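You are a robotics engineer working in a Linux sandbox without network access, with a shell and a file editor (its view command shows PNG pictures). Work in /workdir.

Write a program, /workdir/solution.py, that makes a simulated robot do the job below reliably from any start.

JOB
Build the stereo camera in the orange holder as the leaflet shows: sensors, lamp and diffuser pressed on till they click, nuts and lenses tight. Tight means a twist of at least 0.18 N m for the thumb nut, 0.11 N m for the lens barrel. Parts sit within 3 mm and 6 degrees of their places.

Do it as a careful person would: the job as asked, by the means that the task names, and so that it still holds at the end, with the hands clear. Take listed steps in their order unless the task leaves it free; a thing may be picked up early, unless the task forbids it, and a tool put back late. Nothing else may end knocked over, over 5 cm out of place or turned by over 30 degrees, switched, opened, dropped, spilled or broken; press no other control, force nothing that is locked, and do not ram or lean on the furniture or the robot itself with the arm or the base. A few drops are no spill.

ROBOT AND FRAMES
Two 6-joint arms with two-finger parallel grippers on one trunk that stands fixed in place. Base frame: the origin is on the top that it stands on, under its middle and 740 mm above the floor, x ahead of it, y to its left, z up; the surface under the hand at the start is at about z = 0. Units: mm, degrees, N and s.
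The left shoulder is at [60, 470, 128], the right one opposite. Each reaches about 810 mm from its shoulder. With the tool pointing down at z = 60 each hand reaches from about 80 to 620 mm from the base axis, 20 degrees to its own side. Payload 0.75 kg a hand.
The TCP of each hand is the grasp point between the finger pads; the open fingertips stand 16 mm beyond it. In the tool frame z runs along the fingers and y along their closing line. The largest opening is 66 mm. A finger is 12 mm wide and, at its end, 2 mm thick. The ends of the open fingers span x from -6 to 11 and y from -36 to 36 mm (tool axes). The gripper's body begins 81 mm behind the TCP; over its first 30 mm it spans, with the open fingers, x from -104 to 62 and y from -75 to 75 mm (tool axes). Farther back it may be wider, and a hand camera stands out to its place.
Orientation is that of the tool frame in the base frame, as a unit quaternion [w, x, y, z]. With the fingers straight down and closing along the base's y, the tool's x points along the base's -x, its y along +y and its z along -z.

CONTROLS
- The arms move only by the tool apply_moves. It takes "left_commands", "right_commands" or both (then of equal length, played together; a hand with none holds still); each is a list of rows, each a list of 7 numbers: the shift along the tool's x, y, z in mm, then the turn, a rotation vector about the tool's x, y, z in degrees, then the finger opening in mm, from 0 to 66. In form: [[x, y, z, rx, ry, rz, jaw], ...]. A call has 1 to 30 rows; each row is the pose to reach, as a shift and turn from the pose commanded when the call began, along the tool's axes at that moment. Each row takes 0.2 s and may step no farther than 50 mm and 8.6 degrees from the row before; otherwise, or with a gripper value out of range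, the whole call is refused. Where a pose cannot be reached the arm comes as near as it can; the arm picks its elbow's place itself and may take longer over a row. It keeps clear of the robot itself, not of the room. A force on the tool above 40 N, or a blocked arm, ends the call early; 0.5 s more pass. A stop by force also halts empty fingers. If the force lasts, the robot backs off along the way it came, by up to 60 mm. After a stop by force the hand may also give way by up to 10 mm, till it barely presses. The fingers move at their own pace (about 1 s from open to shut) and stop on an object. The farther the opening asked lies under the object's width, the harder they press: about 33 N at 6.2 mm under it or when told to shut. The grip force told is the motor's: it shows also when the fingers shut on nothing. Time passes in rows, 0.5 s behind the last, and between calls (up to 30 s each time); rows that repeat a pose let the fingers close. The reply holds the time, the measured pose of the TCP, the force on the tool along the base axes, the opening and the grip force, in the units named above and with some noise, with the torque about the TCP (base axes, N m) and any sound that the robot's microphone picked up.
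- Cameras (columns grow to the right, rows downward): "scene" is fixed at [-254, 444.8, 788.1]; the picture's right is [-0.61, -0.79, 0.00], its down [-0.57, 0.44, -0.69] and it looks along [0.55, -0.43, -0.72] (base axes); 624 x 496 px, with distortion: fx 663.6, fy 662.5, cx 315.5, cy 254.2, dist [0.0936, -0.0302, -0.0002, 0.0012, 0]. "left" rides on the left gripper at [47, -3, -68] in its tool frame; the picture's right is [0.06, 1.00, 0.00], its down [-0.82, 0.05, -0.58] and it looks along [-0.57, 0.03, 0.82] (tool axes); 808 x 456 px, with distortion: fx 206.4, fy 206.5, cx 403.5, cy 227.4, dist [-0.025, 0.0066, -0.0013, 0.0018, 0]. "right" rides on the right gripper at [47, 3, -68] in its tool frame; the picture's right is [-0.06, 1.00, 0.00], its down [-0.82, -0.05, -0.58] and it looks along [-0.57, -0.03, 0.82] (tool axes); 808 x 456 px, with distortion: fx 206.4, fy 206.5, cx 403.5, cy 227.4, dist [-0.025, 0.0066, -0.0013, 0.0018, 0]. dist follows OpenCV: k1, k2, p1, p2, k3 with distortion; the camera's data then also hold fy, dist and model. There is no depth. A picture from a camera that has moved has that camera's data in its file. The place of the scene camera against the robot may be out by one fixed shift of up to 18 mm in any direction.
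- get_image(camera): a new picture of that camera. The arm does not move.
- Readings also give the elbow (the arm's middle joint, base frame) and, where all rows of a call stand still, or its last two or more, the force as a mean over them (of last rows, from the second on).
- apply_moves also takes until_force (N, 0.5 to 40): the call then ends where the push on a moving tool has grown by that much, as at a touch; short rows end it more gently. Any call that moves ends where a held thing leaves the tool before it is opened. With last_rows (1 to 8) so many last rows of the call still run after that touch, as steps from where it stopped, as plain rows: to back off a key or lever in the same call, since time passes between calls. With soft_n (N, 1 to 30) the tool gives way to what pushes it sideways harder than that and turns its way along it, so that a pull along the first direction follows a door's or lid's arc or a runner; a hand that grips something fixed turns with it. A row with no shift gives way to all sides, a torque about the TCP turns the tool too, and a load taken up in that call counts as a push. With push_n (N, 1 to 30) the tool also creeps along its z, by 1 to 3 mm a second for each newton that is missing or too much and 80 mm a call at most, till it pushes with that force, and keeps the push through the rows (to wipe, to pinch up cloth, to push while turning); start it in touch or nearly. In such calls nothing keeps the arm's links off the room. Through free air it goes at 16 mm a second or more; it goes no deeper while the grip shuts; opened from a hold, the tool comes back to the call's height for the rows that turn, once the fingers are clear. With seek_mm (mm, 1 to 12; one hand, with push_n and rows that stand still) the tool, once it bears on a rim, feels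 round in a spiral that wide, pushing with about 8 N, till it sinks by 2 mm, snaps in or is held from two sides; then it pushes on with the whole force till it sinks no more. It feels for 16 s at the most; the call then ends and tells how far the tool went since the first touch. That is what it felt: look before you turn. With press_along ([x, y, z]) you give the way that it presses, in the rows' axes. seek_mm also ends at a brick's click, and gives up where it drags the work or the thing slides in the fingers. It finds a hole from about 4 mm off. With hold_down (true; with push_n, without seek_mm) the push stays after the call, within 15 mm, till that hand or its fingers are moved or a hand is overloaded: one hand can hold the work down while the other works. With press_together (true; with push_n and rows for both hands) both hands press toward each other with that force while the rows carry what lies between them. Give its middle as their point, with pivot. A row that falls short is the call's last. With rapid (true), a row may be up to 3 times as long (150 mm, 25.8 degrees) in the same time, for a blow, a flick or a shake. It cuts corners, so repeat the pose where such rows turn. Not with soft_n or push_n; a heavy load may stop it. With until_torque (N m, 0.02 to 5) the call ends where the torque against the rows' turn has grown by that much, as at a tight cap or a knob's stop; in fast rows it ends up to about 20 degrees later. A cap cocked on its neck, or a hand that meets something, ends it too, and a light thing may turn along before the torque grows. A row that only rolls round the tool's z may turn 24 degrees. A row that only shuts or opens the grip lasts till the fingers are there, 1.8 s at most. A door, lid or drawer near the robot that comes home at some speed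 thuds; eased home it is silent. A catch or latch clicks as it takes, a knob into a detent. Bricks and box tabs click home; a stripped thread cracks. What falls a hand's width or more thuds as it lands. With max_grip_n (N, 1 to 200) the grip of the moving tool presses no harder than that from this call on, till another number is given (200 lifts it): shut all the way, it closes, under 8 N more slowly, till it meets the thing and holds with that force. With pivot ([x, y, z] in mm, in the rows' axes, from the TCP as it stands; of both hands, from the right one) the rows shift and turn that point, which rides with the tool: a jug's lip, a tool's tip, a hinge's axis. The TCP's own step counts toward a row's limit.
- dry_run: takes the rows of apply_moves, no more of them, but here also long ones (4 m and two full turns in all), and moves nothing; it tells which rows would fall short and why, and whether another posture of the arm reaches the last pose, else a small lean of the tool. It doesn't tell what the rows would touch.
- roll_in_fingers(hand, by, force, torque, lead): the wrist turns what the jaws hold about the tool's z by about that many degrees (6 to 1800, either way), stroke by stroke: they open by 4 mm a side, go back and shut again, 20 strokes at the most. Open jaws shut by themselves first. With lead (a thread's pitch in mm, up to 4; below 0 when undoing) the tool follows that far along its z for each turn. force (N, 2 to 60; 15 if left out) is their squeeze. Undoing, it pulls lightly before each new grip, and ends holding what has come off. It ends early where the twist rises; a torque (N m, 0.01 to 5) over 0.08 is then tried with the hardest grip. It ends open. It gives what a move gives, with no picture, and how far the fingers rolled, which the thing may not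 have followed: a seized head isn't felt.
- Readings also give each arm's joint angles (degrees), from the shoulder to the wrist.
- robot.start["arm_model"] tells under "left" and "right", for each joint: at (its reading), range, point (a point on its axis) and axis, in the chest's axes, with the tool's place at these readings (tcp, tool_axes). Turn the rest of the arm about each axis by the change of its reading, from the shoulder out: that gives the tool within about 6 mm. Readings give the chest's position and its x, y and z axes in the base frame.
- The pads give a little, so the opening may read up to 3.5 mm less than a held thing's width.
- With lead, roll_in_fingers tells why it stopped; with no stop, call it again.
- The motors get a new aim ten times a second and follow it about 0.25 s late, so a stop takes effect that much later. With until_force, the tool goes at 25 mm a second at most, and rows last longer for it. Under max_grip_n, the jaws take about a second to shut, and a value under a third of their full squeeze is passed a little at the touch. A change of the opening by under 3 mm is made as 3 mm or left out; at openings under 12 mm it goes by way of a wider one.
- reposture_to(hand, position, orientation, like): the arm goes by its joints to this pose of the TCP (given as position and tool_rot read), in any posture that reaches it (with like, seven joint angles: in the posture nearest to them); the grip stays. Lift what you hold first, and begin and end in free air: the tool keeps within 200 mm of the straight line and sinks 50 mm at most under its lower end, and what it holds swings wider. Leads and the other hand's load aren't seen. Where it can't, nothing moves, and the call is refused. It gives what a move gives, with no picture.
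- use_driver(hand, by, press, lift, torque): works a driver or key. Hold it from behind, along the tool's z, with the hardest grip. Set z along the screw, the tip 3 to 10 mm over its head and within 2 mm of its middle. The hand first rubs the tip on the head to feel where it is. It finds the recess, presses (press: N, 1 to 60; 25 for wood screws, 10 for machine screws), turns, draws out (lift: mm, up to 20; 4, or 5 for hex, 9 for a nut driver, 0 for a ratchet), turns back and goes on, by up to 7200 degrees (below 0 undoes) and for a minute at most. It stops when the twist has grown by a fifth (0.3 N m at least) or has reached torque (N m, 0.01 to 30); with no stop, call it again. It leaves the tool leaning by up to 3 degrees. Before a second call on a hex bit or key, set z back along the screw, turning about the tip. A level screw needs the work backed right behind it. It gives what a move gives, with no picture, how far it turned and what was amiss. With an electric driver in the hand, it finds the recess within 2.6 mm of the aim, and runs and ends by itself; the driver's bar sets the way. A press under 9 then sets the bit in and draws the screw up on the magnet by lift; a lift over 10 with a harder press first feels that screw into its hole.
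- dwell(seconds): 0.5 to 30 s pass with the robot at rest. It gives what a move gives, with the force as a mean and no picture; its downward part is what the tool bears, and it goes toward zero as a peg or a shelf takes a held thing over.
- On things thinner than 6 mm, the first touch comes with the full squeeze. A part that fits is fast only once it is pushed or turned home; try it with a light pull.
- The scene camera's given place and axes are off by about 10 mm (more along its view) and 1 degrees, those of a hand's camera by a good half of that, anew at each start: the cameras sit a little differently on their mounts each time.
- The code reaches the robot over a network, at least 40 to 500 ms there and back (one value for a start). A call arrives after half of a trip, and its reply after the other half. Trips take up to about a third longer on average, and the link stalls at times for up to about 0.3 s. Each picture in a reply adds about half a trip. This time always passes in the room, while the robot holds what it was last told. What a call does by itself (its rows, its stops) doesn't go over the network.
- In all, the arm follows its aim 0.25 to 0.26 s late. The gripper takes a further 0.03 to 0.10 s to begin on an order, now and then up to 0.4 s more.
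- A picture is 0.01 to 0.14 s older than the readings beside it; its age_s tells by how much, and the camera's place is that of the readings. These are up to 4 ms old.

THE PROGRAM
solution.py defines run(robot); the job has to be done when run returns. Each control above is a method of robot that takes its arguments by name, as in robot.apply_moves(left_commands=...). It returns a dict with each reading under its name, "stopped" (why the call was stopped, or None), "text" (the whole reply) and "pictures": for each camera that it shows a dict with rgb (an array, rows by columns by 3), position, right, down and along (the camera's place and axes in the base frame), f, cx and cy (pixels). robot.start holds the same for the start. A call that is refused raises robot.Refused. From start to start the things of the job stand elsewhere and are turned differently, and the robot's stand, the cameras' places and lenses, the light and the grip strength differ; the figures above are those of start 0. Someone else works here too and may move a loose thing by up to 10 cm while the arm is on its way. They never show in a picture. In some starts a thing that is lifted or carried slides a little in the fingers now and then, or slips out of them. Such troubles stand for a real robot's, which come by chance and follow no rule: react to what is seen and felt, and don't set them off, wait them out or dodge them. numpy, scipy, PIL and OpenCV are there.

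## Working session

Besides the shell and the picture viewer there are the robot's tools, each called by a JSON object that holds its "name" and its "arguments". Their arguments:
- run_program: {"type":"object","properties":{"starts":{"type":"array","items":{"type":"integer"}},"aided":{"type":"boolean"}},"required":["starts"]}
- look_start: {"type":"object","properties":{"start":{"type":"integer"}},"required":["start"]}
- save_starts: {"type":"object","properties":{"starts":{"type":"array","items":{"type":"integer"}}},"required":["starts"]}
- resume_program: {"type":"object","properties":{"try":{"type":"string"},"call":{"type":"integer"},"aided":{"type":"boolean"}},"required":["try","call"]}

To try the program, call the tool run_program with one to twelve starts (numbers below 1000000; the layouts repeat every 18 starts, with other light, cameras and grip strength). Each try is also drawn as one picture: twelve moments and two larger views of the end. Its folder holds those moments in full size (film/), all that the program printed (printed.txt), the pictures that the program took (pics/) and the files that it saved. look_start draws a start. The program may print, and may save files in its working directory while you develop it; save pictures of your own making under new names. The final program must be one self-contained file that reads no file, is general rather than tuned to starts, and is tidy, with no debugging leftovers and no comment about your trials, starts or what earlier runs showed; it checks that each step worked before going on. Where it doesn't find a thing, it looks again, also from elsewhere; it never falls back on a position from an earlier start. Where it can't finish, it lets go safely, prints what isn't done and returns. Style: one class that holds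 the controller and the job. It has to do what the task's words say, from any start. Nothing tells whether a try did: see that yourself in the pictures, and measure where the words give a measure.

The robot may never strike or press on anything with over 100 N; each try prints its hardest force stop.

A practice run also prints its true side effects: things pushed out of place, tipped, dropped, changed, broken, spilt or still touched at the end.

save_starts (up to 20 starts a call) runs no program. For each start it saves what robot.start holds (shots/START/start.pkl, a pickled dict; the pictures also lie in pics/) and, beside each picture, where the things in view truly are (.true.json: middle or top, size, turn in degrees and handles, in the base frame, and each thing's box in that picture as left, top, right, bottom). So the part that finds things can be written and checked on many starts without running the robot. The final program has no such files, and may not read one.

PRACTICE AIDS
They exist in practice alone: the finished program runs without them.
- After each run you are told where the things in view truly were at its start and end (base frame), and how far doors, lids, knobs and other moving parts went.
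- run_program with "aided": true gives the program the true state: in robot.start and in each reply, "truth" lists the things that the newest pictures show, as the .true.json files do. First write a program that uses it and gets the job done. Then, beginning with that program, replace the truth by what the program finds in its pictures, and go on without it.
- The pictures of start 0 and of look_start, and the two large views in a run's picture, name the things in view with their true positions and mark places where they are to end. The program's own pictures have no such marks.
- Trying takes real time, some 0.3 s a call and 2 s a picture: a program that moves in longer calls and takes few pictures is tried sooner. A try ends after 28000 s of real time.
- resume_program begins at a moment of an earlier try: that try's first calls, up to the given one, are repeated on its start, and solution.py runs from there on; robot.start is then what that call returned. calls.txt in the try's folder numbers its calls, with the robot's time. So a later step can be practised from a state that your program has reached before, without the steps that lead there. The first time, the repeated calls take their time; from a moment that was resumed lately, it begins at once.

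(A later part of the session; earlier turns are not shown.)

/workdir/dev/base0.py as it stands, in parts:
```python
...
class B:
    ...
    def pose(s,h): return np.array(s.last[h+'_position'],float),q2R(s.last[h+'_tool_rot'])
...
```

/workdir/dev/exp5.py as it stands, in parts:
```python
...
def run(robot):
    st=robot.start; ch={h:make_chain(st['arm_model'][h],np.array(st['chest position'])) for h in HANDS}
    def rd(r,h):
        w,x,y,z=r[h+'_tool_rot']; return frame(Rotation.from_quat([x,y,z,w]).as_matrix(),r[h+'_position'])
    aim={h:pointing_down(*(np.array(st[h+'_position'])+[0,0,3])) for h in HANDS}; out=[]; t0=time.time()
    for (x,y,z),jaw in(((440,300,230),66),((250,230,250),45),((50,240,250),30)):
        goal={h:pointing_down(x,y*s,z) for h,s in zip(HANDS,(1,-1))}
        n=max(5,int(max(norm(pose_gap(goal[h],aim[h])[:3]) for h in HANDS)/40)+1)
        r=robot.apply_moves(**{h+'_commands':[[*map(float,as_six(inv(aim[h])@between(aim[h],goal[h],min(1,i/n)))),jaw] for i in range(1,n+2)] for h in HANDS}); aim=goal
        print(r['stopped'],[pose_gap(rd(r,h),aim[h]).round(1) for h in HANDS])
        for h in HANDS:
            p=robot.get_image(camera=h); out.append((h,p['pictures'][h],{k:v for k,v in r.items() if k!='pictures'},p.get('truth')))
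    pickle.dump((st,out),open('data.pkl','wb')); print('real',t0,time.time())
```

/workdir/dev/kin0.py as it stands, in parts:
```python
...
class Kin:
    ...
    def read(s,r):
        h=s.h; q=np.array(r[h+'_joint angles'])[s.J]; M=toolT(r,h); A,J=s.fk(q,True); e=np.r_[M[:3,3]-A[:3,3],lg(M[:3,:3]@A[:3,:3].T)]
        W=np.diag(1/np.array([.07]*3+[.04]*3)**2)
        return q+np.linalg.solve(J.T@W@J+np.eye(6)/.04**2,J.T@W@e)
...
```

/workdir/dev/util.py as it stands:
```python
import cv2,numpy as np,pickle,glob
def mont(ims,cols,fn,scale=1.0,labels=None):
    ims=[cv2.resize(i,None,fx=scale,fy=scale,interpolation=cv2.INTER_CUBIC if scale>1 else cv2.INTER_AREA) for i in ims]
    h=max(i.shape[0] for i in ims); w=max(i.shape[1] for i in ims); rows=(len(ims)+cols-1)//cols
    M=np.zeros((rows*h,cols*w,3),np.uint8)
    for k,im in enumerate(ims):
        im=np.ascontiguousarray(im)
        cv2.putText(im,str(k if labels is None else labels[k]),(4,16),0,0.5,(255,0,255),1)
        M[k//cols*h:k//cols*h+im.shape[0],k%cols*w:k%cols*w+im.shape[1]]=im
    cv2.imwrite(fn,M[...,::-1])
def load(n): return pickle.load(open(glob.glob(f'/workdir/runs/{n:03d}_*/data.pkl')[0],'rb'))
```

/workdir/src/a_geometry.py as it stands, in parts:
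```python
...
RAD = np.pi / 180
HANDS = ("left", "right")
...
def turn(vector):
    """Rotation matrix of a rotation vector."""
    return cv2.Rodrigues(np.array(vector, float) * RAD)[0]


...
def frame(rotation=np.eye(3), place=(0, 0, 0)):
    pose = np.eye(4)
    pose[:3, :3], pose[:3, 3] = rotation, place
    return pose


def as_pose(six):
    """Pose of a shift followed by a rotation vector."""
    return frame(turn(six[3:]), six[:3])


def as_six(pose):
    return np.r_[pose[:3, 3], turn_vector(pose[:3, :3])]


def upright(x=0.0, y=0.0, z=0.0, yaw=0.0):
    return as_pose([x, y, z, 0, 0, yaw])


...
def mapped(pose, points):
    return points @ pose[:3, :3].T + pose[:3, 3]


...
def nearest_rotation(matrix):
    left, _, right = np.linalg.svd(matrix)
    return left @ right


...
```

View /workdir/v/a.png

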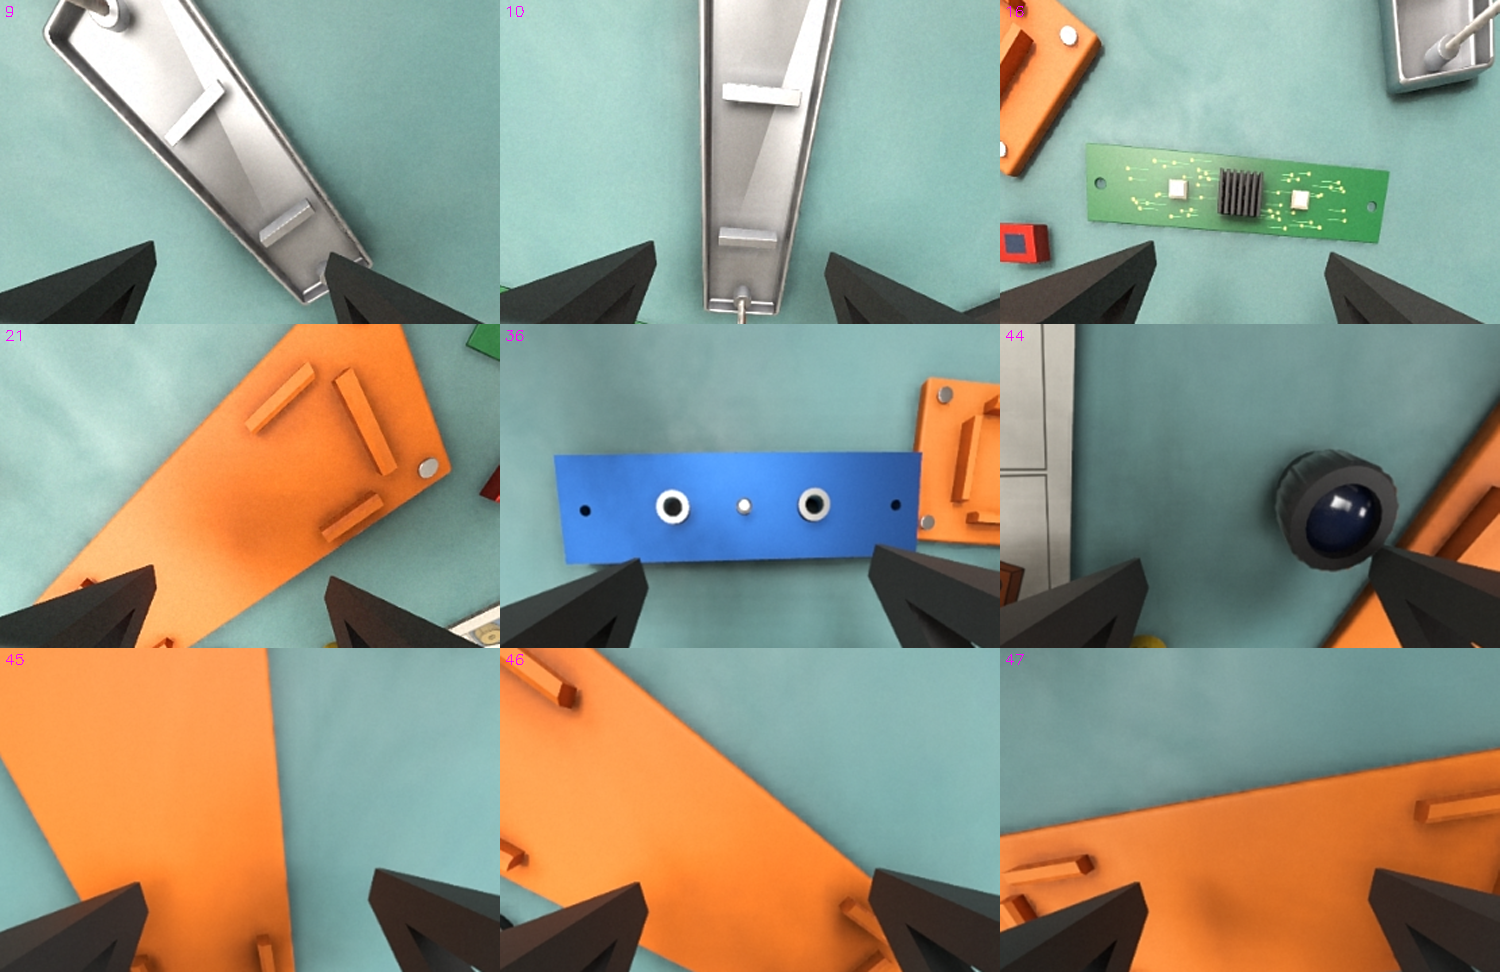

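```bash
cd /workdir; cat > src/b_shapes.py <<'E'


# ------------------------------------------------------------------------------------------ shapes

# Mixes of red, green and blue that are high on a surface and low on what lies around it.
ORANGE, BLUE, GREEN = (0.7, -0.2, -0.5), (0, -0.7, 0.7), (-0.25, 0.75, -0.5)
YELLOW, RED, SILVER = (0.1, 0.6, -0.7), (0.5, -0.9, 0.2), (0.8, -0.4, -0.4)
DARK, WHITE, ANY = (-0.3, -0.4, -0.3), (0.6, 0, 0.4), (0, 0, 0)

Solid = namedtuple("Solid", "middle reach planes starts ends sides colour")
Kind = namedtuple("Kind", "name size period hue solids")


def unlike(colour):
    return tuple(-share for share in colour)


def solid(corners, colour):
    """Convex hull of the corners. Without a colour it only hides what lies behind it."""
    hull = ConvexHull(corners)
    edges = [(*np.delete(hull.simplices[face], k), face, other)
             for face in range(len(hull.simplices)) for k, other in enumerate(hull.neighbors[face])
             if face < other and hull.equations[face, :3] @ hull.equations[other, :3] < 0.9999]
    edges, middle = np.array(edges), corners.mean(0)
    return Solid(middle, norm(corners - middle, axis=1).max(), np.unique(hull.equations.round(4), axis=0),
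                 corners[edges[:, 0]], corners[edges[:, 1]], hull.equations[edges[:, 2:]], colour)


def block(length, width, low, high, colour=None, x=0.0, y=0.0, bevel=0.0):
    box = np.array(list(itertools.product((-1, 1), repeat=3)), float)
    half = np.array([length, width, high - low]) / 2
    corners = np.vstack([box * (half - bevel * (1 - axis)) for axis in np.eye(3)])
    return solid(np.unique(corners, axis=0) + [x, y, (low + high) / 2], colour)


def turned(profile, colour=None, x=0.0, y=0.0):
    """Round solid with the given radii at the given heights."""
    count = 28 if max(profile)[0] > 6 else 14
    angles = np.arange(count) * 2 * np.pi / count
    ring = np.c_[np.cos(angles), np.sin(angles), np.zeros(count)] / np.cos(np.pi / count)
    return solid(np.vstack([ring * radius + [x, y, z] for radius, z in profile]), colour)


def rod(radius, low, high, colour=None, x=0.0, y=0.0):
    return turned([(radius, low), (radius, high)], colour, x, y)


def disc(radius, z, colour, x=0.0, y=0.0):
    return rod(radius, z, z + 0.01, colour, x, y)


ENDS = (-1, 1)
STUD_X, OPTIC_X = 82.0, 36.0

HOLDER = Kind("holder", (250, 90, 8), 180, "orange", [
    block(250, 90, 0, 8, ORANGE, bevel=1),
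    *[block(6, 44, 8, 14, x=99 * a) for a in ENDS],
    *[block(30, 6, 8, 14, x=75 * a, y=31 * b) for a in ENDS for b in ENDS],
    *[rod(4.2, 8, 8.9, unlike(ORANGE), 115 * a, 35 * b) for a in ENDS for b in ENDS]])
HOUSING = Kind("housing", (190, 54, 12), 180, "pale", [
    block(190, 54, 10.5, 12.3, SILVER, bevel=0.5), block(189, 53, 0, 11),
    *[rod(2.2, 15, 46, ANY, STUD_X * a) for a in ENDS]])
BOARD = Kind("board", (180, 44, 2), 180, "green", [
    block(180, 43.8, 0, 1.5, GREEN), block(24, 24, 1.5, 14, DARK),
    *[disc(2.95, 1.5, unlike(GREEN), STUD_X * a) for a in ENDS],
    *[block(9.8, 9.8, 1.5, 5.2, WHITE, OPTIC_X * a) for a in ENDS]])
SENSOR = Kind("sensor", (22, 22, 13), 90, "red", [
    block(21.5, 21.5, 0, 12.6, RED), block(11, 11, 12.6, 12.61, unlike(RED))])
COVER = Kind("cover", (190, 54, 23), 180, "blue", [
    block(190, 54, 0, 22.6, BLUE), rod(3.85, 22.6, 28, unlike(BLUE)),
    *[rod(8.1, 22.6, 27.6, unlike(BLUE), OPTIC_X * a) for a in ENDS],
    *[disc(4.8, 27.6, DARK, OPTIC_X * a) for a in ENDS],
    *[disc(2.7, 22.6, (0, -0.3, -0.7), STUD_X * a) for a in ENDS]])
NUT = Kind("nut", (25, 25, 12), None, "yellow", [rod(12.4, 0, 11.5, YELLOW), disc(2.5, 11.5, unlike(YELLOW))])
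LENS = Kind("lens", (27, 27, 28), None, "dark", [
    rod(13.55, 10.5, 28, DARK), rod(11.8, 0, 10.5, DARK), disc(9.45, 28, (-0.5, -0.5, 0))])
LAMP = Kind("lamp", (18, 18, 20), None, "yellow", [rod(8.7, 0, 16, YELLOW), rod(5.1, 16, 20.5, (0, 0, 0.8))])
DIFFUSER = Kind("diffuser", (18, 18, 16), None, "pale", [
    turned([(9, 0), (9, 9), (8.3, 12), (6.4, 14.5), (3.4, 16)], WHITE)])
LEAFLET = Kind("leaflet", (420, 193, 265), 360, "pale", [])

# Sharp edges of a finger, with y counted from its pad: start, end, outward way, least opening to see it.
FINGER_EDGES = [((8.97, 2.38, 13.5), (16.37, 19.15, -24.0), (0, 1, 0), 0),
                ((6.5, -0.14, 15.92), (0.51, -0.14, 15.98), (0, -1, 0), 30),
                ((-2.48, 0.14, 13.28), (-24.35, 6.28, -46.56), (0, -1, 0), 15)]
FINGER_HULL = np.array([[8.5, -0.2, 16], [8.5, 1.3, 16], [-1.5, -0.2, 16], [16.5, 19.5, -24], [17, 1, -30],
                        [22, 30, -36], [22, 34, -55], [-26, 6.8, -52], [-30, 8, -66], [-30, 40, -66],
                        [10, 40, -66]])


def outline(piece, pose):
    """Points on a solid's outline and the outward normals there, for its pose in the camera's frame."""
    eye = inv(pose)[:, 3]
    front = piece.sides @ eye > 0
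    rim = front[:, 0] != front[:, 1]
    starts, spans = piece.starts[rim], (piece.ends - piece.starts)[rim]
    normals = np.cross(spans, starts - eye[:3])
    normals *= np.sign(((starts - piece.middle) * normals).sum(1))[:, None]
    counts = np.clip(norm(spans, axis=1) // 2.5, 1, 40).astype(int)
    edge = np.repeat(np.arange(len(counts)), counts)
    share = (np.arange(len(edge)) - (np.cumsum(counts) - counts)[edge] + 0.5) / counts[edge]
    return mapped(pose, starts[edge] + spans[edge] * share[:, None]), normals[edge] @ pose[:3, :3].T


def hidden_by(piece, pose, points):
    """Which of the points, given in the camera's frame, lie in or behind the solid."""
    middle = mapped(pose, piece.middle)
    near = norm(np.cross(points, middle), axis=1) < piece.reach * norm(points, axis=1)
    normals = piece.planes[:, :3] @ pose[:3, :3].T
    room = normals @ pose[:3, 3] - piece.planes[:, 3] - 0.15
    rate = points[near] @ normals.T + 1e-12
    enter = np.where(rate < 0, room / rate, 0).max(1)
    leave = np.where(rate > 0, room / rate, 1).min(1)
    near[near] = np.maximum(enter, 0) < np.minimum(leave, 1)
    return near


def finger_outline(width, mount):
    """Points on the fingers' edges and the outward normals there, in the camera's frame."""
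    points, normals = [], []
    for (start, end, outward, least), side in itertools.product(FINGER_EDGES, ENDS):
        if width >= least:
            line = (np.linspace(start, end, 14) + [0, width / 2, 0]) * [1, side, 1]
            normal = np.cross(line[-1] - line[0], line[0] - mount[:3, 3])
            points.append(line)
            normals.append(np.tile(normal * np.sign(normal[1] * outward[1] * side), (len(line), 1)))
    return mapped(inv(mount), np.vstack(points)), np.vstack(normals) @ mount[:3, :3]
E
cat > src/c_vision.py <<'E'


# ---------------------------------------------------------------------------------------- pictures

TABLE_COLOUR = np.array([130, 170, 168], np.float32)
MAP_STEP, MAP_HALF = 2.0, 190

View = namedtuple("View", "rgb focal centre distortion covered")
Sighting = namedtuple("Sighting", "score seen pose")


def camera_pose(picture):
    axes = np.column_stack([picture["right"], picture["down"], picture["along"]])
    return frame(nearest_rotation(axes), picture["position"])


def colour_gains(picture):
    """Gains that undo a camera's brightness and colour cast, judged by the table."""
    hue, saturation, value = cv2.split(cv2.cvtColor(picture["rgb"].astype(np.float32) / 255, cv2.COLOR_RGB2HSV))
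    table = (hue > 145) & (hue < 202) & (saturation > 0.13) & (saturation < 0.45) & (value > 0.25)
    if table.sum() < 2000:
        return np.ones(3, np.float32)
    return TABLE_COLOUR / np.median(picture["rgb"][table], axis=0).astype(np.float32)


def make_view(picture, gains, mount, width):
    rgb = cv2.GaussianBlur(picture["rgb"].astype(np.float32) * gains, (0, 0), 0.6)
    focal = np.array([picture["f"], picture.get("fy", picture["f"])])
    centre = np.array([picture["cx"], picture["cy"]])
    covered = np.zeros(rgb.shape[:2], np.uint8)
    for side in ENDS:
        finger = mapped(inv(mount), (FINGER_HULL + [0, width / 2, 0]) * [1, side, 1])
        pixels = finger[:, :2] / np.maximum(finger[:, 2:], 3) * focal + centre
        cv2.fillConvexPoly(covered, cv2.convexHull(pixels.round().astype(np.int32)), 1)
    covered[[0, -1]] = covered[:, [0, -1]] = 1
    return View(rgb, focal, centre, np.array(picture.get("dist", np.zeros(5)), float),
                cv2.dilate(covered, np.ones((7, 7), np.uint8)))


def project(view, points):
    x, y = np.moveaxis(np.clip(points[..., :2] / np.maximum(points[..., 2:], 1e-3), -3, 3), -1, 0)
    k1, k2, p1, p2, k3 = view.distortion
    square = x * x + y * y
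    swell = 1 + square * (k1 + square * (k2 + square * k3))
    return np.stack([x * swell + 2 * p1 * x * y + p2 * (square + 2 * x * x),
                     y * swell + 2 * p2 * x * y + p1 * (square + 2 * y * y)], -1) * view.focal + view.centre


def sample(image, pixels, method=cv2.INTER_CUBIC):
    return cv2.remap(image, pixels.astype(np.float32), None, method, borderMode=cv2.BORDER_REPLICATE)


def in_sight(view, pixels):
    columns, rows = np.moveaxis(np.clip(pixels.round(), 0, np.array(view.covered.shape[::-1]) - 1).astype(int), -1, 0)
    return view.covered[rows, columns] == 0


def find_edges(view, points, normals, colours, reach):
    """Searches across an outline for the edge that shows it.

    Gives the edge's distance in pixels, its contrast, and the pixels that the outline goes
    toward it for each millimetre that a point moves in the camera's frame.
    """
    normals = normals / norm(normals[:, :2], axis=1, keepdims=True)
    steps = np.arange(-reach - 1.5, reach + 1.6, 0.5)
    lines = sample(view.rgb, project(view, points)[:, None] + normals[:, None, :2] * steps[:, None])
    falls = lines[:, :-2] - lines[:, 2:]
    falls = np.where(colours.any(1)[:, None], (falls * colours[:, None]).sum(2), norm(falls, axis=2) / 1.7)
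    before, at, after, steps = falls[:, :-2], falls[:, 1:-1], falls[:, 2:], steps[2:-2]
    merit = np.where((at >= before) & (at > after), at, 0) * np.exp(-0.5 * (steps / reach) ** 2)
    best = np.arange(len(points)), merit.argmax(1)
    bend = np.minimum(before[best] - 2 * at[best] + after[best], -1e-6)
    distance = steps[best[1]] + np.clip(0.25 * (before[best] - after[best]) / bend, -0.5, 0.5)
    return distance, np.where(merit[best] > 0, at[best], 0), normals * view.focal[0] / points[:, 2:]


def edge_rates(points, slopes):
    """Pixels that an outline moves for each shift and turn about the frame's origin."""
    return np.hstack([slopes, np.cross(points, slopes) * RAD])


def trust(misfit, scale):
    return 1 / (1 + 0.5 * (misfit / scale) ** 2) ** 2 / scale ** 2


def fit_mount(shots, given):
    """The camera's true pose on the hand, from the fingers' edges in views with the given openings."""
    def contrast(shift):
        total = 0
        for darkness, view, points, across in coarse:
            pixels = project(view, points[None] - shift[:, None])
            total += (sample(darkness, pixels - 3 * across) - sample(darkness, pixels + 3 * across)).mean(1)
        return total

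    coarse = []
    for view, width in shots:
        points, normals = finger_outline(width, given)
        darkness = cv2.GaussianBlur(np.clip((110 - view.rgb.max(2)) / 40, 0, 1), (0, 0), 1.5)
        coarse.append((darkness, view, points, normals[:, :2] / norm(normals[:, :2], axis=1, keepdims=True)))
    shifts = np.mgrid[-12:12.1:1.5, -12:12.1:1.5, -27:27.1:3].reshape(3, -1).T
    error = np.r_[shifts[contrast(shifts).argmax()], 0, 0, 0]
    firmness = np.diag(1 / np.array([8, 8, 15, 0.6, 0.6, 0.6]) ** 2)
    for reach in (10, 8, 6, 4, 3, 2, 2):
        matrix, pull = firmness.copy(), -firmness @ error
        for view, width in shots:
            points, normals = finger_outline(width, given @ as_pose(error))
            distance, strength, slopes = find_edges(view, points, normals, np.tile(DARK, (len(points), 1)), reach)
            rates, weight = -edge_rates(points, slopes), trust(distance, max(0.4, reach / 3)) * (strength > 10)
            matrix += rates.T @ (rates * weight[:, None])
            pull += rates.T @ (weight * distance)
        error += np.linalg.solve(matrix, pull)
    return given @ as_pose(error)


def colour_classes(rgb):
    hue, saturation, value = cv2.split(cv2.cvtColor(np.maximum(rgb, 0) / 255, cv2.COLOR_RGB2HSV))

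    def band(low, high, least):
        return ((hue - low) % 360 < high - low) & (saturation > least) & (value > 0.16)

    table = band(155, 198, 0.13) & (saturation < 0.5) & (value > 0.22)
    return dict(table=table, red=band(-20, 13, 0.4), orange=band(13, 38, 0.4), yellow=band(38, 80, 0.25),
                green=band(80, 155, 0.3), blue=band(203, 240, 0.45) & (value > 0.25),
                dark=~table & (value < 0.4), pale=~table & (saturation < 0.16) & (value > 0.2))


def stencils(kind, yaw):
    """Where a map of the table shows a thing's own colour, and where it shows the table around it."""
    length, width, height = kind.size
    gap = 2 + 0.4 * min(height, 20)
    half = int((np.hypot(length, width) / 2 + gap + 14) / MAP_STEP)
    spots = (np.mgrid[-half:half + 1, -half:half + 1].T * MAP_STEP) @ turn([0, 0, yaw])[:2, :2]
    if kind is LEAFLET:
        beyond = np.maximum(np.abs(spots[..., 0]) - length / 2, -spots[..., 1])
        inside, around = (beyond < 0) & (spots[..., 1] < 12), (beyond > 2) & (beyond < 26) & (spots[..., 1] < 6)
    else:
        beyond = (norm(spots, axis=2) - length / 2 if length == width
                  else (np.abs(spots) - [length / 2, width / 2]).max(2))
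        inside, around = beyond < -1, (beyond > gap) & (beyond < gap + 9)
    return [(mask / mask.sum()).astype(np.float32) for mask in (inside, around)]


def sightings(view, camera, kind, middle=None, half=MAP_HALF):
    """Places on the table where the view shows a patch of a thing's size and colour, the best first."""
    middle = camera[:2, 3] if middle is None else middle
    grid = np.mgrid[-half:half + 1, -half:half + 1].T * MAP_STEP + middle
    level = 0 if kind is LEAFLET else 0.6 * kind.size[2]
    points = mapped(inv(camera), np.dstack([grid, np.full(grid.shape[:2], level)]))
    pixels = project(view, points)
    seen = in_sight(view, pixels) & (points[..., 2] > 20) & (norm(grid - camera[:2, 3], axis=2) < 1.6 * camera[2, 3])
    classes = colour_classes(sample(view.rgb, pixels, cv2.INTER_LINEAR))
    small = kind.size[0] == kind.size[1]
    own = classes[kind.hue] | (classes["pale"] & (kind is LAMP)) | (classes["dark"] & (kind in (BOARD, HOUSING)))
    maps = [(layer & seen).astype(np.float32) for layer in (own, seen, classes["table"], seen)]
    score, shown, yaws = np.zeros((3, *seen.shape), np.float32)
    for yaw in [0] if small else range(0, kind.period, 4):
        inside, around = stencils(kind, yaw)
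        filled, inner, clear, outer = (cv2.filter2D(layer, -1, stencil, borderType=cv2.BORDER_CONSTANT)
                                       for layer, stencil in zip(maps, (inside, inside, around, around)))
        merit = filled * clear / np.maximum(inner, 0.95 if small else 0.6) / np.maximum(outer, 0.55)
        merit = cv2.GaussianBlur(merit, (0, 0), 1)
        better = merit > score
        score[better], shown[better], yaws[better] = merit[better], inner[better], yaw
    found = []
    while score.max() > 0.4:
        spot = np.unravel_index(score.argmax(), score.shape)
        found.append(Sighting(score[spot], shown[spot], upright(*grid[spot], 0, yaws[spot])))
        score[norm(grid - grid[spot], axis=2) < kind.size[0]] = 0
    return found
E
cat > dev/lib.py <<'E'
import sys,glob,pickle,time,json
sys.path.insert(0,'/workdir/dev')
from util import mont,load
for f in sorted(glob.glob('/workdir/src/[a-z]_*.py')): exec(compile(open(f).read(),f,'exec'))
np.set_printoptions(precision=2,suppress=True,linewidth=200)
NAMES={'camera housing':HOUSING,'camera board':BOARD,'camera cover':COVER,'image sensor':SENSOR,'thumb nut':NUT,'lens barrel':LENS,'fill lamp':LAMP,'lamp diffuser':DIFFUSER,'camera leaflet':LEAFLET}
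def rd(r,h):
    w,x,y,z=r[h+'_tool_rot']; return frame(Rotation.from_quat([x,y,z,w]).as_matrix(),r[h+'_position'])
E
cat > dev/t_det.py <<'E'
from lib import *
for s in map(int,sys.argv[1:]):
    st,out=pickle.load(open(f'/workdir/runs/007_start{s}/data.pkl','rb'))
    truth={}
    for o in out:
        for t in (o[3] or []): truth[(t['name'],tuple(t['centre'][:2]))]=t
    got={}
    for h in HANDS:
        p0=st['pictures'][h]; given=inv(rd(st,h))@camera_pose(p0); g=colour_gains(p0)
        shots=[(p0,st)]+[(o[1],o[2]) for o in out if o[0]==h]
        t0=time.time(); m=fit_mount([(make_view(p,g,given,r[h+'_width']),r[h+'_width']) for p,r in shots],given)
        m1=fit_mount([(make_view(p,g,given,r[h+'_width']),r[h+'_width']) for p,r in shots[:1]],given)
        print(s,h,as_six(inv(given)@m),as_six(inv(m)@m1),round(time.time()-t0,1))
        for i,(p,r) in enumerate(shots):
            v=make_view(p,g,m,r[h+'_width']); cam=rd(r,h)@m
            for kind in (HOLDER,HOUSING,BOARD,COVER,SENSOR,NUT,LENS,LAMP,DIFFUSER,LEAFLET):
                for f in sightings(v,cam,kind):
                    c=f.pose[:2,3] if kind is not LEAFLET else mapped(f.pose,np.array([0,96,0]))[:2]
                    ts=[(norm(np.array(k[1])-c),k) for k in truth if NAMES[k[0]] is kind]; d,k=min(ts) if ts else (999,None)
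                    key=(kind.name,k[1] if d<45 else 'FALSE')
                    got.setdefault(key,[]).append(f'{h[0]}{i}:{f.score:.2f}'+(f'/{f.seen:.1f}' if kind.period in(180,360) else '')+(f'({d:.0f})' if d<45 else f'@{c.round()}'))
    for k in truth: got.setdefault((NAMES[k[0]].name,k[1]),[])
    for k in sorted(got,key=str): print('  ',k,*got[k])
E
cd dev; time python3 t_det.py 19 21
```

```text
19 left [-2.23 -0.92  6.71 -0.43  0.16 -0.25] [-0.02  0.03 -0.04  0.02  0.    0.  ] 0.4
19 right [-1.13  4.36  8.9   0.1  -0.1   0.59] [ 0.03 -0.01  0.01 -0.   -0.02 -0.02] 0.3
   ('board', 'FALSE') l2:0.66/0.7@[129. 475.] l3:0.44/1.0@[ 57. 411.] l3:0.41/1.0@[ 27. -75.] l3:0.40/0.6@[147. 591.] r0:0.55/0.6@[341. 356.] r2:0.54/0.6@[ 133. -432.] r3:0.45/0.7@[ 104. -402.] r3:0.42/0.9@[ 8. 80.]
   ('board', (339.0, 405.0)) l0:0.91/1.0(16) l1:0.91/0.6(10) l2:0.92/0.7(22)
   ('cover', (477.0, -189.0)) r0:0.57/0.6(42) r1:0.93/1.0(8) r2:0.84/0.9(8)
   ('diffuser', 'FALSE') l0:0.71@[422.  60.] l0:0.60@[420.  92.] l0:0.57@[420. 110.] l0:0.49@[432.  44.] l0:0.47@[636. 522.] l0:0.43@[428. 216.] l0:0.40@[442. 440.] l1:0.50@[514. 491.] l1:0.44@[426.  49.] l1:0.41@[452. 455.] l2:0.61@[135. 537.] l2:0.60@[137. 437.] l2:0.58@[159. 141.] l2:0.48@[141. 519.] l2:0.47@[143. 455.] l2:0.44@[143. 495.] l2:0.43@[143. 473.] l3:0.60@[-29. 317.] l3:0.59@[145. 281.] l3:0.58@[137. 245.] l3:0.58@[-35. 279.] l3:0.51@[ 41. -95.] l3:0.49@[-37. 581.] l3:0.47@[ 25. 393.] l3:0.47@[103. 395.] l3:0.46@[31. 61.] l3:0.46@[-15.  53.] l3:0.45@[45. 49.] l3:0.44@[63. -7.] l3:0.43@[13. 65.] l3:0.42@[ 59. -25.] l3:0.42@[-55. 583.] r0:0.60@[429.  34.] r0:0.50@[601.  24.] r0:0.49@[ 269. -294.] r1:0.42@[430.  10.] r1:0.42@[414.  20.] r2:0.69@[ 259. -278.] r2:0.48@[ 133. -414.] r2:0.44@[ 165. -446.] r3:0.64@[ 276. -268.]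 r3:0.48@[  34. -384.] r3:0.46@[-14. -56.] r3:0.46@[ 24. -52.] r3:0.45@[ 110. -382.] r3:0.44@[ 36. -38.] r3:0.44@[  6. -58.] r3:0.44@[48. 16.] r3:0.43@[16. 98.] r3:0.43@[142. 110.] r3:0.41@[44. 34.]
   ('diffuser', (229.0, -26.0)) l0:0.98(14) l2:0.98(19) r0:0.96(10) r2:0.97(14)
   ('holder', 'FALSE') l0:0.91/1.0@[336. 142.] l1:0.75/0.6@[348. 135.] l2:0.89/0.8@[339. 147.] l3:0.46/0.6@[269. 205.] r0:0.92/0.8@[339. 120.] r2:0.54/0.6@[333.  22.]
   ('housing', 'FALSE') l0:0.41/1.0@[510. 456.] l1:0.49/0.6@[504. 465.] l2:0.53/0.6@[129. 469.] l3:0.58/1.0@[ 29. -33.] l3:0.48/0.8@[-57. 499.] l3:0.43/1.0@[131. 471.] r0:0.41/1.0@[517.  46.] r1:0.56/0.6@[504.  30.] r1:0.41/0.9@[ 726. -478.] r1:0.40/0.9@[ 716. -134.] r2:0.59/0.6@[ 131. -430.] r3:0.61/0.9@[10. 46.] r3:0.50/0.7@[ 102. -408.]
   ('housing', (47.0, 264.0)) l3:0.99/1.0(18)
   ('lamp', 'FALSE') l0:1.00@[268. 290.] l0:0.99@[246. 100.] l0:0.98@[230.  -8.] l0:0.74@[422.  60.] l0:0.63@[420.  78.] l0:0.63@[420.  96.] l0:0.55@[418. 114.] l0:0.48@[634. 520.] l0:0.46@[434.  46.] l0:0.45@[428. 220.] l0:0.40@[432. 292.] l1:0.49@[512. 487.] l1:0.46@[426.  53.] l1:0.42@[452. 455.] l1:0.40@[440. 305.] l1:0.40@[438. 269.] l1:0.40@[442. 341.] l1:0.40@[434. 199.] l2:1.00@[269. 293.] l2:0.98@[231.  -5.] l2:0.81@[251.  99.] l2:0.65@[133. 537.] l2:0.64@[137. 437.] l2:0.58@[161. 143.] l2:0.56@[143. 521.] l2:0.51@[143. 455.] l2:0.48@[143. 503.] l2:0.48@[143. 477.] l3:0.96@[279. 301.] l3:0.61@[-29. 315.] l3:0.60@[143. 281.] l3:0.59@[-33. 279.] l3:0.59@[135. 245.] l3:0.50@[ 41. -93.] l3:0.50@[-39. 579.] l3:0.49@[31. 63.] l3:0.48@[101. 393.] l3:0.48@[ 23. 393.] l3:0.47@[-15.  55.] l3:0.46@[45. 51.] l3:0.45@[ 61. -15.] l3:0.45@[13. 65.] l3:0.43@[61.  3.] l3:0.43@[-57. 581.] l3:0.42@[143. 263.] l3:0.41@[-11. 315.] l3:0.41@[159. 569.] l3:0.40@[159.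 529.] l3:0.40@[117. 245.] r0:1.00@[249.  76.] r0:0.96@[233. -36.] r0:0.95@[269. 256.] r0:0.62@[427.  34.] r0:0.56@[ 269. -290.] r0:0.50@[597.  24.] r0:0.49@[271. 274.] r0:0.41@[425.  52.] r0:0.40@[579.  24.] r0:0.40@[499.  28.] r0:0.40@[461.  30.] r0:0.40@[537.  26.] r1:0.46@[426.   6.] r1:0.44@[414.  20.] r1:0.41@[504.   6.] r1:0.40@[ 678. -244.] r1:0.40@[ 686. -388.] r1:0.40@[ 674. -176.] r1:0.40@[468.   6.] r1:0.40@[ 688. -424.] r1:0.40@[ 682. -318.] r2:0.97@[225. -42.] r2:0.93@[237.  62.] r2:0.70@[ 259. -278.] r2:0.50@[ 135. -414.] r2:0.47@[239.  80.] r2:0.46@[ 165. -444.] r2:0.40@[ 167. -462.] r3:0.65@[ 274. -268.] r3:0.48@[  34. -384.] r3:0.47@[ 14. -58.] r3:0.47@[-12. -58.] r3:0.47@[ 108. -380.] r3:0.46@[ 34. -42.] r3:0.44@[46. 24.] r3:0.42@[142. 106.] r3:0.42@[46.  6.] r3:0.42@[16. 92.] r3:0.41@[ 42. -24.]
   ('lamp', (237.0, -108.0)) l2:0.97(27) r0:0.85(7) r2:0.81(14)
   ('leaflet', 'FALSE') l2:0.66/0.5@[513. 138.] l2:0.44/0.6@[ 49. 560.] l3:0.76/0.6@[-55. 235.] l3:0.55/0.6@[-58. -81.] r0:0.68/0.5@[636. 112.] r1:0.92/0.6@[ 778. -155.] r3:0.57/0.6@[ 121. -474.] r3:0.44/0.6@[-69.  79.]
   ('leaflet', (534.0, 234.0)) l0:0.86/0.7(15) l1:0.81/1.0(6)
   ('lens', 'FALSE') l0:0.55@[432. -58.] l0:0.44@[326. 412.] l1:0.80@[450. -71.] l1:0.56@[492. 519.] l1:0.52@[338. 413.] l1:0.42@[424. -79.] l2:0.70@[137. 523.] l2:0.69@[139. 435.] l2:0.53@[141. 463.] l2:0.49@[141. 495.] l2:0.43@[323. 411.] l3:0.49@[-45. 571.] l3:0.47@[27. 63.] l3:0.47@[ 99. 395.] l3:0.46@[ 27. 393.] l3:0.45@[-7. 59.] r0:0.50@[319. 370.] r2:0.53@[ 139. -414.] r2:0.47@[ 161. -436.] r3:0.47@[-14. 120.] r3:0.45@[ 102. -380.] r3:0.43@[12. 90.] r3:0.42@[  44. -382.]
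   ('lens', (155.0, 132.0)) l2:0.49(11) r3:0.86(16)
   ('lens', (259.0, -265.0)) r0:0.79(17) r2:0.84(10) r3:0.82(13)
   ('nut', 'FALSE') l2:0.78@[241. -85.] r0:0.63@[ 243. -118.] r2:0.66@[ 235. -118.]
   ('nut', (247.0, 87.0)) l0:0.96(10) l2:0.61(14) r0:0.96(9) r2:0.92(18)
   ('nut', (275.0, 281.0)) l0:0.97(12) l2:0.97(15) l3:0.94(23) r0:0.93(18)
   ('sensor', (277.0, 192.0)) l2:0.52(14) l3:0.56(21) r0:0.52(17)
   ('sensor', (510.0, 521.0)) l1:0.73(16)
21 left [ -3.67  -6.09 -25.75   0.25   0.09   0.7 ] [-0.24 -0.04 -0.02 -0.03  0.11 -0.03] 0.4
21 right [-2.35 -1.63 -3.09  0.25 -0.52  0.36] [-0.04 -0.03 -0.01 -0.02  0.02 -0.01] 0.3
   ('board', 'FALSE') l1:0.72/1.0@[390. 651.] l2:0.61/1.0@[131. 480.] l3:0.47/1.0@[117. 418.] l3:0.44/0.6@[  -9. -134.] r2:0.70/1.0@[ 135. -483.] r3:0.46/1.0@[ 113. -414.] r3:0.41/0.7@[ -5. 120.]
   ('board', (407.0, 347.0)) l0:0.92/0.9(3) l1:0.92/1.0(2) l2:0.53/0.6(41)
   ('cover', 'FALSE') r2:0.55/0.9@[ 513. -317.]
   ('cover', (568.0, -343.0)) r0:0.89/1.0(4) r1:0.93/1.0(3)
   ('diffuser', 'FALSE') l0:0.60@[260.  66.] l0:0.60@[228. 126.] l0:0.53@[ 390. -176.] l0:0.52@[236. 108.] l0:0.52@[234.  50.] l0:0.49@[310. -10.] l0:0.47@[660. 226.] l0:0.40@[246.  92.] l1:0.57@[542. 131.] l1:0.53@[544. 113.] l1:0.42@[544.  75.] l1:0.41@[544. -77.] l2:0.59@[173. 216.] l2:0.58@[263.  66.] l2:0.55@[541. 186.] l2:0.54@[231.  46.] l2:0.54@[143. 198.] l2:0.51@[119. 394.] l2:0.48@[155. 512.] l2:0.46@[157. 434.] l2:0.44@[559. 188.] l2:0.44@[207.  70.] l2:0.42@[231. 134.] l3:0.75@[145. 196.] l3:0.72@[175. 218.] l3:0.63@[183. 122.] l3:0.60@[-63.  52.] l3:0.59@[171. 144.] l3:0.58@[199.  90.] l3:0.57@[163. 162.] l3:0.53@[-63. 142.] l3:0.52@[153. 178.] l3:0.52@[-65. 162.] l3:0.52@[  29. -110.] l3:0.50@[-63. 180.] l3:0.48@[155. 432.] l3:0.46@[-63.  70.] l3:0.45@[-33.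 552.] l3:0.45@[-25.  42.] l3:0.44@[ 53. -24.] l3:0.43@[ 49. -42.] l3:0.42@[11. 50.] l3:0.41@[39. 26.] l3:0.41@[29. 42.] l3:0.41@[187. 104.] l3:0.41@[-65.  34.] l3:0.41@[101. 378.] l3:0.41@[207.  72.] l3:0.40@[ 21. 380.] r0:0.92@[258.  64.] r0:0.59@[ 546. -224.] r0:0.53@[ 388. -176.] r0:0.41@[ 668. -226.] r1:0.61@[542. -43.] r1:0.60@[ 546. -225.] r1:0.55@[544. -25.] r1:0.54@[ 554. -669.] r1:0.53@[540. -61.] r1:0.53@[ 510. -669.] r1:0.51@[ 386. -175.] r1:0.51@[ 528. -669.] r1:0.50@[544.  -7.] r1:0.45@[544.  11.] r1:0.41@[542.  65.] r1:0.41@[ 564. -229.] r2:0.61@[227.  43.] r2:0.60@[257.  61.] r2:0.58@[ 117. -553.] r2:0.57@[ 543. -223.] r2:0.49@[ 151. -315.] r2:0.47@[ 155. -513.] r2:0.47@[ 125. -403.] r2:0.45@[ 321. -415.] r2:0.44@[ 155. -435.] r2:0.44@[ 129. -539.] r2:0.43@[ 569. -227.] r3:0.56@[211.  66.] r3:0.55@[ -63. -272.] r3:0.52@[169. 136.] r3:0.51@[ -63. -254.] r3:0.49@[ -65. -368.] r3:0.47@[ 155. -434.] r3:0.47@[ -65. -386.] r3:0.47@[ 101. -380.] r3:0.46@[ -33. -554.] r3:0.46@[  19. -380.] r3:0.46@[-13. -50.] r3:0.46@[ 377. -176.] r3:0.46@[ 29. -40.] r3:0.45@[  5. -52.] r3:0.44@[ -61. -296.] r3:0.43@[49. 26.] r3:0.43@[-29. -40.] r3:0.42@[ 39. -24.] r3:0.41@[ 157. -506.] r3:0.41@[201.  82.] r3:0.41@[  15. -578.] r3:0.41@[ 23. 112.]
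   ('diffuser', (361.0, -287.0)) l0:0.97(9) r0:0.97(2) r1:0.95(2) r2:0.98(2) r3:0.98(3)
   ('holder', 'FALSE') l0:0.88/1.0@[390. -18.] l1:0.96/0.8@[390. -15.] l2:0.82/0.8@[389. -18.] r0:0.91/1.0@[390. -22.] r1:0.85/0.9@[388. -25.] r2:0.58/0.4@[383. -21.]
   ('housing', 'FALSE') l0:0.48/0.8@[616. 186.] l1:0.73/0.7@[756. 365.] l1:0.71/0.9@[402. 651.] l1:0.56/0.6@[564.  63.] l2:0.79/0.9@[131. 476.] l3:0.60/1.0@[ 17. -60.] l3:0.51/1.0@[ 85. 406.] l3:0.42/0.7@[ 83. 600.] r0:0.42/0.8@[ 630. -208.] r1:0.73/0.7@[ 756. -349.] r1:0.51/0.9@[ 616. -205.] r1:0.49/0.6@[ 456. -679.] r1:0.44/0.6@[554. -13.] r2:0.78/0.9@[ 131. -469.] r2:0.45/0.9@[ 553. -175.] r3:0.57/1.0@[15. 52.] r3:0.49/1.0@[  99. -414.] r3:0.42/0.7@[  85. -606.]
   ('housing', (200.0, 130.0)) l0:0.45/0.6(44) l2:0.99/1.0(3) l3:0.46/0.5(11) r2:0.95/0.7(3)
   ('lamp', 'FALSE') l0:0.98@[ 358. -274.] l0:0.71@[ 326. -132.] l0:0.61@[260.  66.] l0:0.60@[230. 120.] l0:0.56@[ 388. -174.] l0:0.51@[240. 104.] l0:0.51@[236.  52.] l0:0.51@[308. -10.] l0:0.48@[662. 226.] l0:0.43@[226. 138.] l0:0.42@[538.  60.] l0:0.40@[538. -10.] l0:0.40@[540. 164.] l1:0.62@[542. 119.] l1:0.50@[542. 101.] l1:0.47@[540. 137.] l1:0.44@[544.  77.] l1:0.42@[542. -75.] l1:0.40@[516. 623.] l2:0.98@[197. -38.] l2:0.66@[ 325. -126.] l2:0.60@[175. 216.] l2:0.57@[539. 186.] l2:0.57@[261.  68.] l2:0.56@[231.  48.] l2:0.54@[147. 200.] l2:0.53@[121. 394.] l2:0.49@[155. 508.] l2:0.47@[155. 430.] l2:0.44@[557. 188.] l2:0.43@[207.  72.] l2:0.42@[231. 134.] l2:0.42@[249.  54.] l2:0.41@[537. 168.] l2:0.40@[157. 490.] l3:0.94@[193. -40.] l3:0.76@[143. 196.] l3:0.70@[175. 218.] l3:0.64@[181. 124.] l3:0.62@[-63.  62.] l3:0.60@[169. 146.] l3:0.58@[159. 164.] l3:0.56@[197.  92.] l3:0.56@[-63. 146.] l3:0.55@[-63. 174.] l3:0.51@[  29. -106.] l3:0.50@[155. 182.] l3:0.50@[-63.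  44.] l3:0.49@[153. 432.] l3:0.45@[-25.  42.] l3:0.45@[13. 50.] l3:0.44@[ 51. -30.] l3:0.44@[-33. 548.] l3:0.44@[185. 106.] l3:0.43@[ 51. -12.] l3:0.43@[-59. 128.] l3:0.42@[39. 28.] l3:0.42@[ 21. 380.] l3:0.41@[-7. 52.] l3:0.41@[207. -52.] l3:0.40@[155. 450.] r0:0.96@[ 360. -288.] r0:0.93@[258.  62.] r0:0.77@[ 328. -142.] r0:0.60@[ 544. -224.] r0:0.54@[ 388. -178.] r0:0.42@[ 666. -226.] r0:0.41@[ 540. -206.] r0:0.40@[ 562. -226.] r1:0.95@[ 360. -289.] r1:0.63@[542. -45.] r1:0.63@[ 544. -221.] r1:0.60@[542. -27.] r1:0.57@[540. -63.] r1:0.56@[544.  -9.] r1:0.55@[ 318. -669.] r1:0.54@[ 386. -177.] r1:0.53@[ 334. -147.] r1:0.51@[ 554. -665.] r1:0.51@[ 522. -665.] r1:0.50@[544.   9.] r1:0.50@[ 446. -669.] r1:0.49@[ 504. -667.] r1:0.43@[ 346. -669.] r1:0.43@[544.  27.] r1:0.42@[540.  61.] r1:0.41@[ 414. -669.] r1:0.41@[ 560. -231.] r1:0.40@[ 728. -319.] r2:0.98@[ 359. -289.] r2:0.95@[195. -55.] r2:0.82@[ 325. -143.] r2:0.61@[257.  59.] r2:0.61@[227.  41.] r2:0.60@[ 539. -223.] r2:0.59@[ 119. -547.] r2:0.51@[ 159. -317.] r2:0.50@[ 127. -403.] r2:0.49@[ 155. -509.] r2:0.46@[ 157. -435.] r2:0.44@[ 567. -227.] r2:0.42@[ 393. -177.] r2:0.42@[ 131. -533.] r2:0.40@[ 537. -205.] r2:0.40@[ 157. -491.] r2:0.40@[215.  55.] r3:0.98@[ 359. -290.] r3:0.57@[209.  64.] r3:0.57@[ -63. -268.] r3:0.54@[ -65. -366.] r3:0.52@[167. 134.] r3:0.51@[ -65. -384.] r3:0.49@[ 153. -432.] r3:0.48@[  99. -378.] r3:0.47@[ -1. -54.] r3:0.47@[  23. -376.] r3:0.46@[-23. -46.] r3:0.46@[ 23. -46.] r3:0.45@[ -61. -296.] r3:0.45@[ 35. -32.] r3:0.45@[ 375. -178.] r3:0.45@[ -69. -600.] r3:0.44@[ -35. -550.] r3:0.43@[49. 24.] r3:0.43@[199.  80.] r3:0.42@[ -63. -250.] r3:0.42@[ 155. -500.] r3:0.41@[  15. -576.] r3:0.41@[ 23. 108.] r3:0.41@[ 155. -450.] r3:0.40@[47.  6.]
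   ('lamp', (315.0, -404.0)) r0:0.90(2) r1:0.90(1) r2:0.94(2)
   ('leaflet', 'FALSE') l1:0.91/0.6@[837. 456.] l2:0.69/0.6@[222. 230.] l2:0.40/0.5@[ 89. 624.] l3:0.56/0.5@[290. 122.] r0:0.55/0.6@[ 648. -136.] r1:0.88/0.6@[ 838. -459.] r2:0.48/0.6@[266. 163.] r2:0.46/0.6@[  34. -531.] r3:0.52/0.6@[  79. -595.] r3:0.43/0.6@[-62.  78.]
   ('leaflet', (639.0, -20.0)) l0:0.77/0.6(9) l1:0.82/0.6(15) r1:0.63/0.5(36)
   ('lens', 'FALSE') l0:0.49@[ 482. -276.] l0:0.44@[402. 338.] l1:0.44@[408. 349.] l2:0.56@[119. 538.] l2:0.55@[125. 396.] l2:0.46@[151. 424.] l2:0.46@[151. 504.] l3:0.52@[169. 600.] l3:0.52@[13. 54.] l3:0.46@[ 95. 378.] l3:0.46@[ 23. 378.] l3:0.46@[147. 430.] l3:0.42@[-21.  44.] r0:0.46@[256.  60.] r0:0.46@[308. -26.] r1:0.55@[ 320. -665.] r1:0.48@[ 444. -665.] r1:0.47@[ 478. -665.] r1:0.46@[ 348. -665.] r1:0.46@[ 376. -665.] r1:0.46@[ 404. -665.] r2:0.55@[ 123. -535.] r2:0.54@[ 131. -403.] r2:0.50@[ 477. -299.] r2:0.47@[ 151. -425.] r2:0.46@[ 151. -505.] r2:0.46@[303. -27.] r2:0.41@[251.  57.] r3:0.53@[ 171. -606.] r3:0.46@[  95. -378.] r3:0.46@[  23. -378.] r3:0.45@[ 147. -432.] r3:0.43@[ 19. 100.]
   ('lens', (155.0, -314.0)) r2:0.75(5)
   ('lens', (390.0, -172.0)) l0:0.88(4) l2:0.53(22) r0:0.69(2) r1:0.62(3) r2:0.94(1) r3:0.45(18)
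   ('nut', 'FALSE') r0:0.64@[ 316. -406.] r1:0.56@[ 316. -407.] r1:0.46@[ 320. -673.] r1:0.44@[ 448. -673.] r2:0.68@[ 315. -407.] r3:0.41@[ -69. -602.]
   ('nut', (195.0, -48.0)) l2:0.97(7) l3:0.92(4) r2:0.95(3)
   ('nut', (332.0, -137.0)) l0:0.71(3) l2:0.63(6) r0:0.71(4) r2:0.83(4)
   ('sensor', (309.0, -12.0)) l0:0.47(6) l2:0.73(7) r0:0.70(8) r2:0.72(10)
   ('sensor', (557.0, 274.0)) l1:0.74(2) l2:0.79(4)
real	2m11.224s
user	2m10.869s
sys	0m0.820s
```

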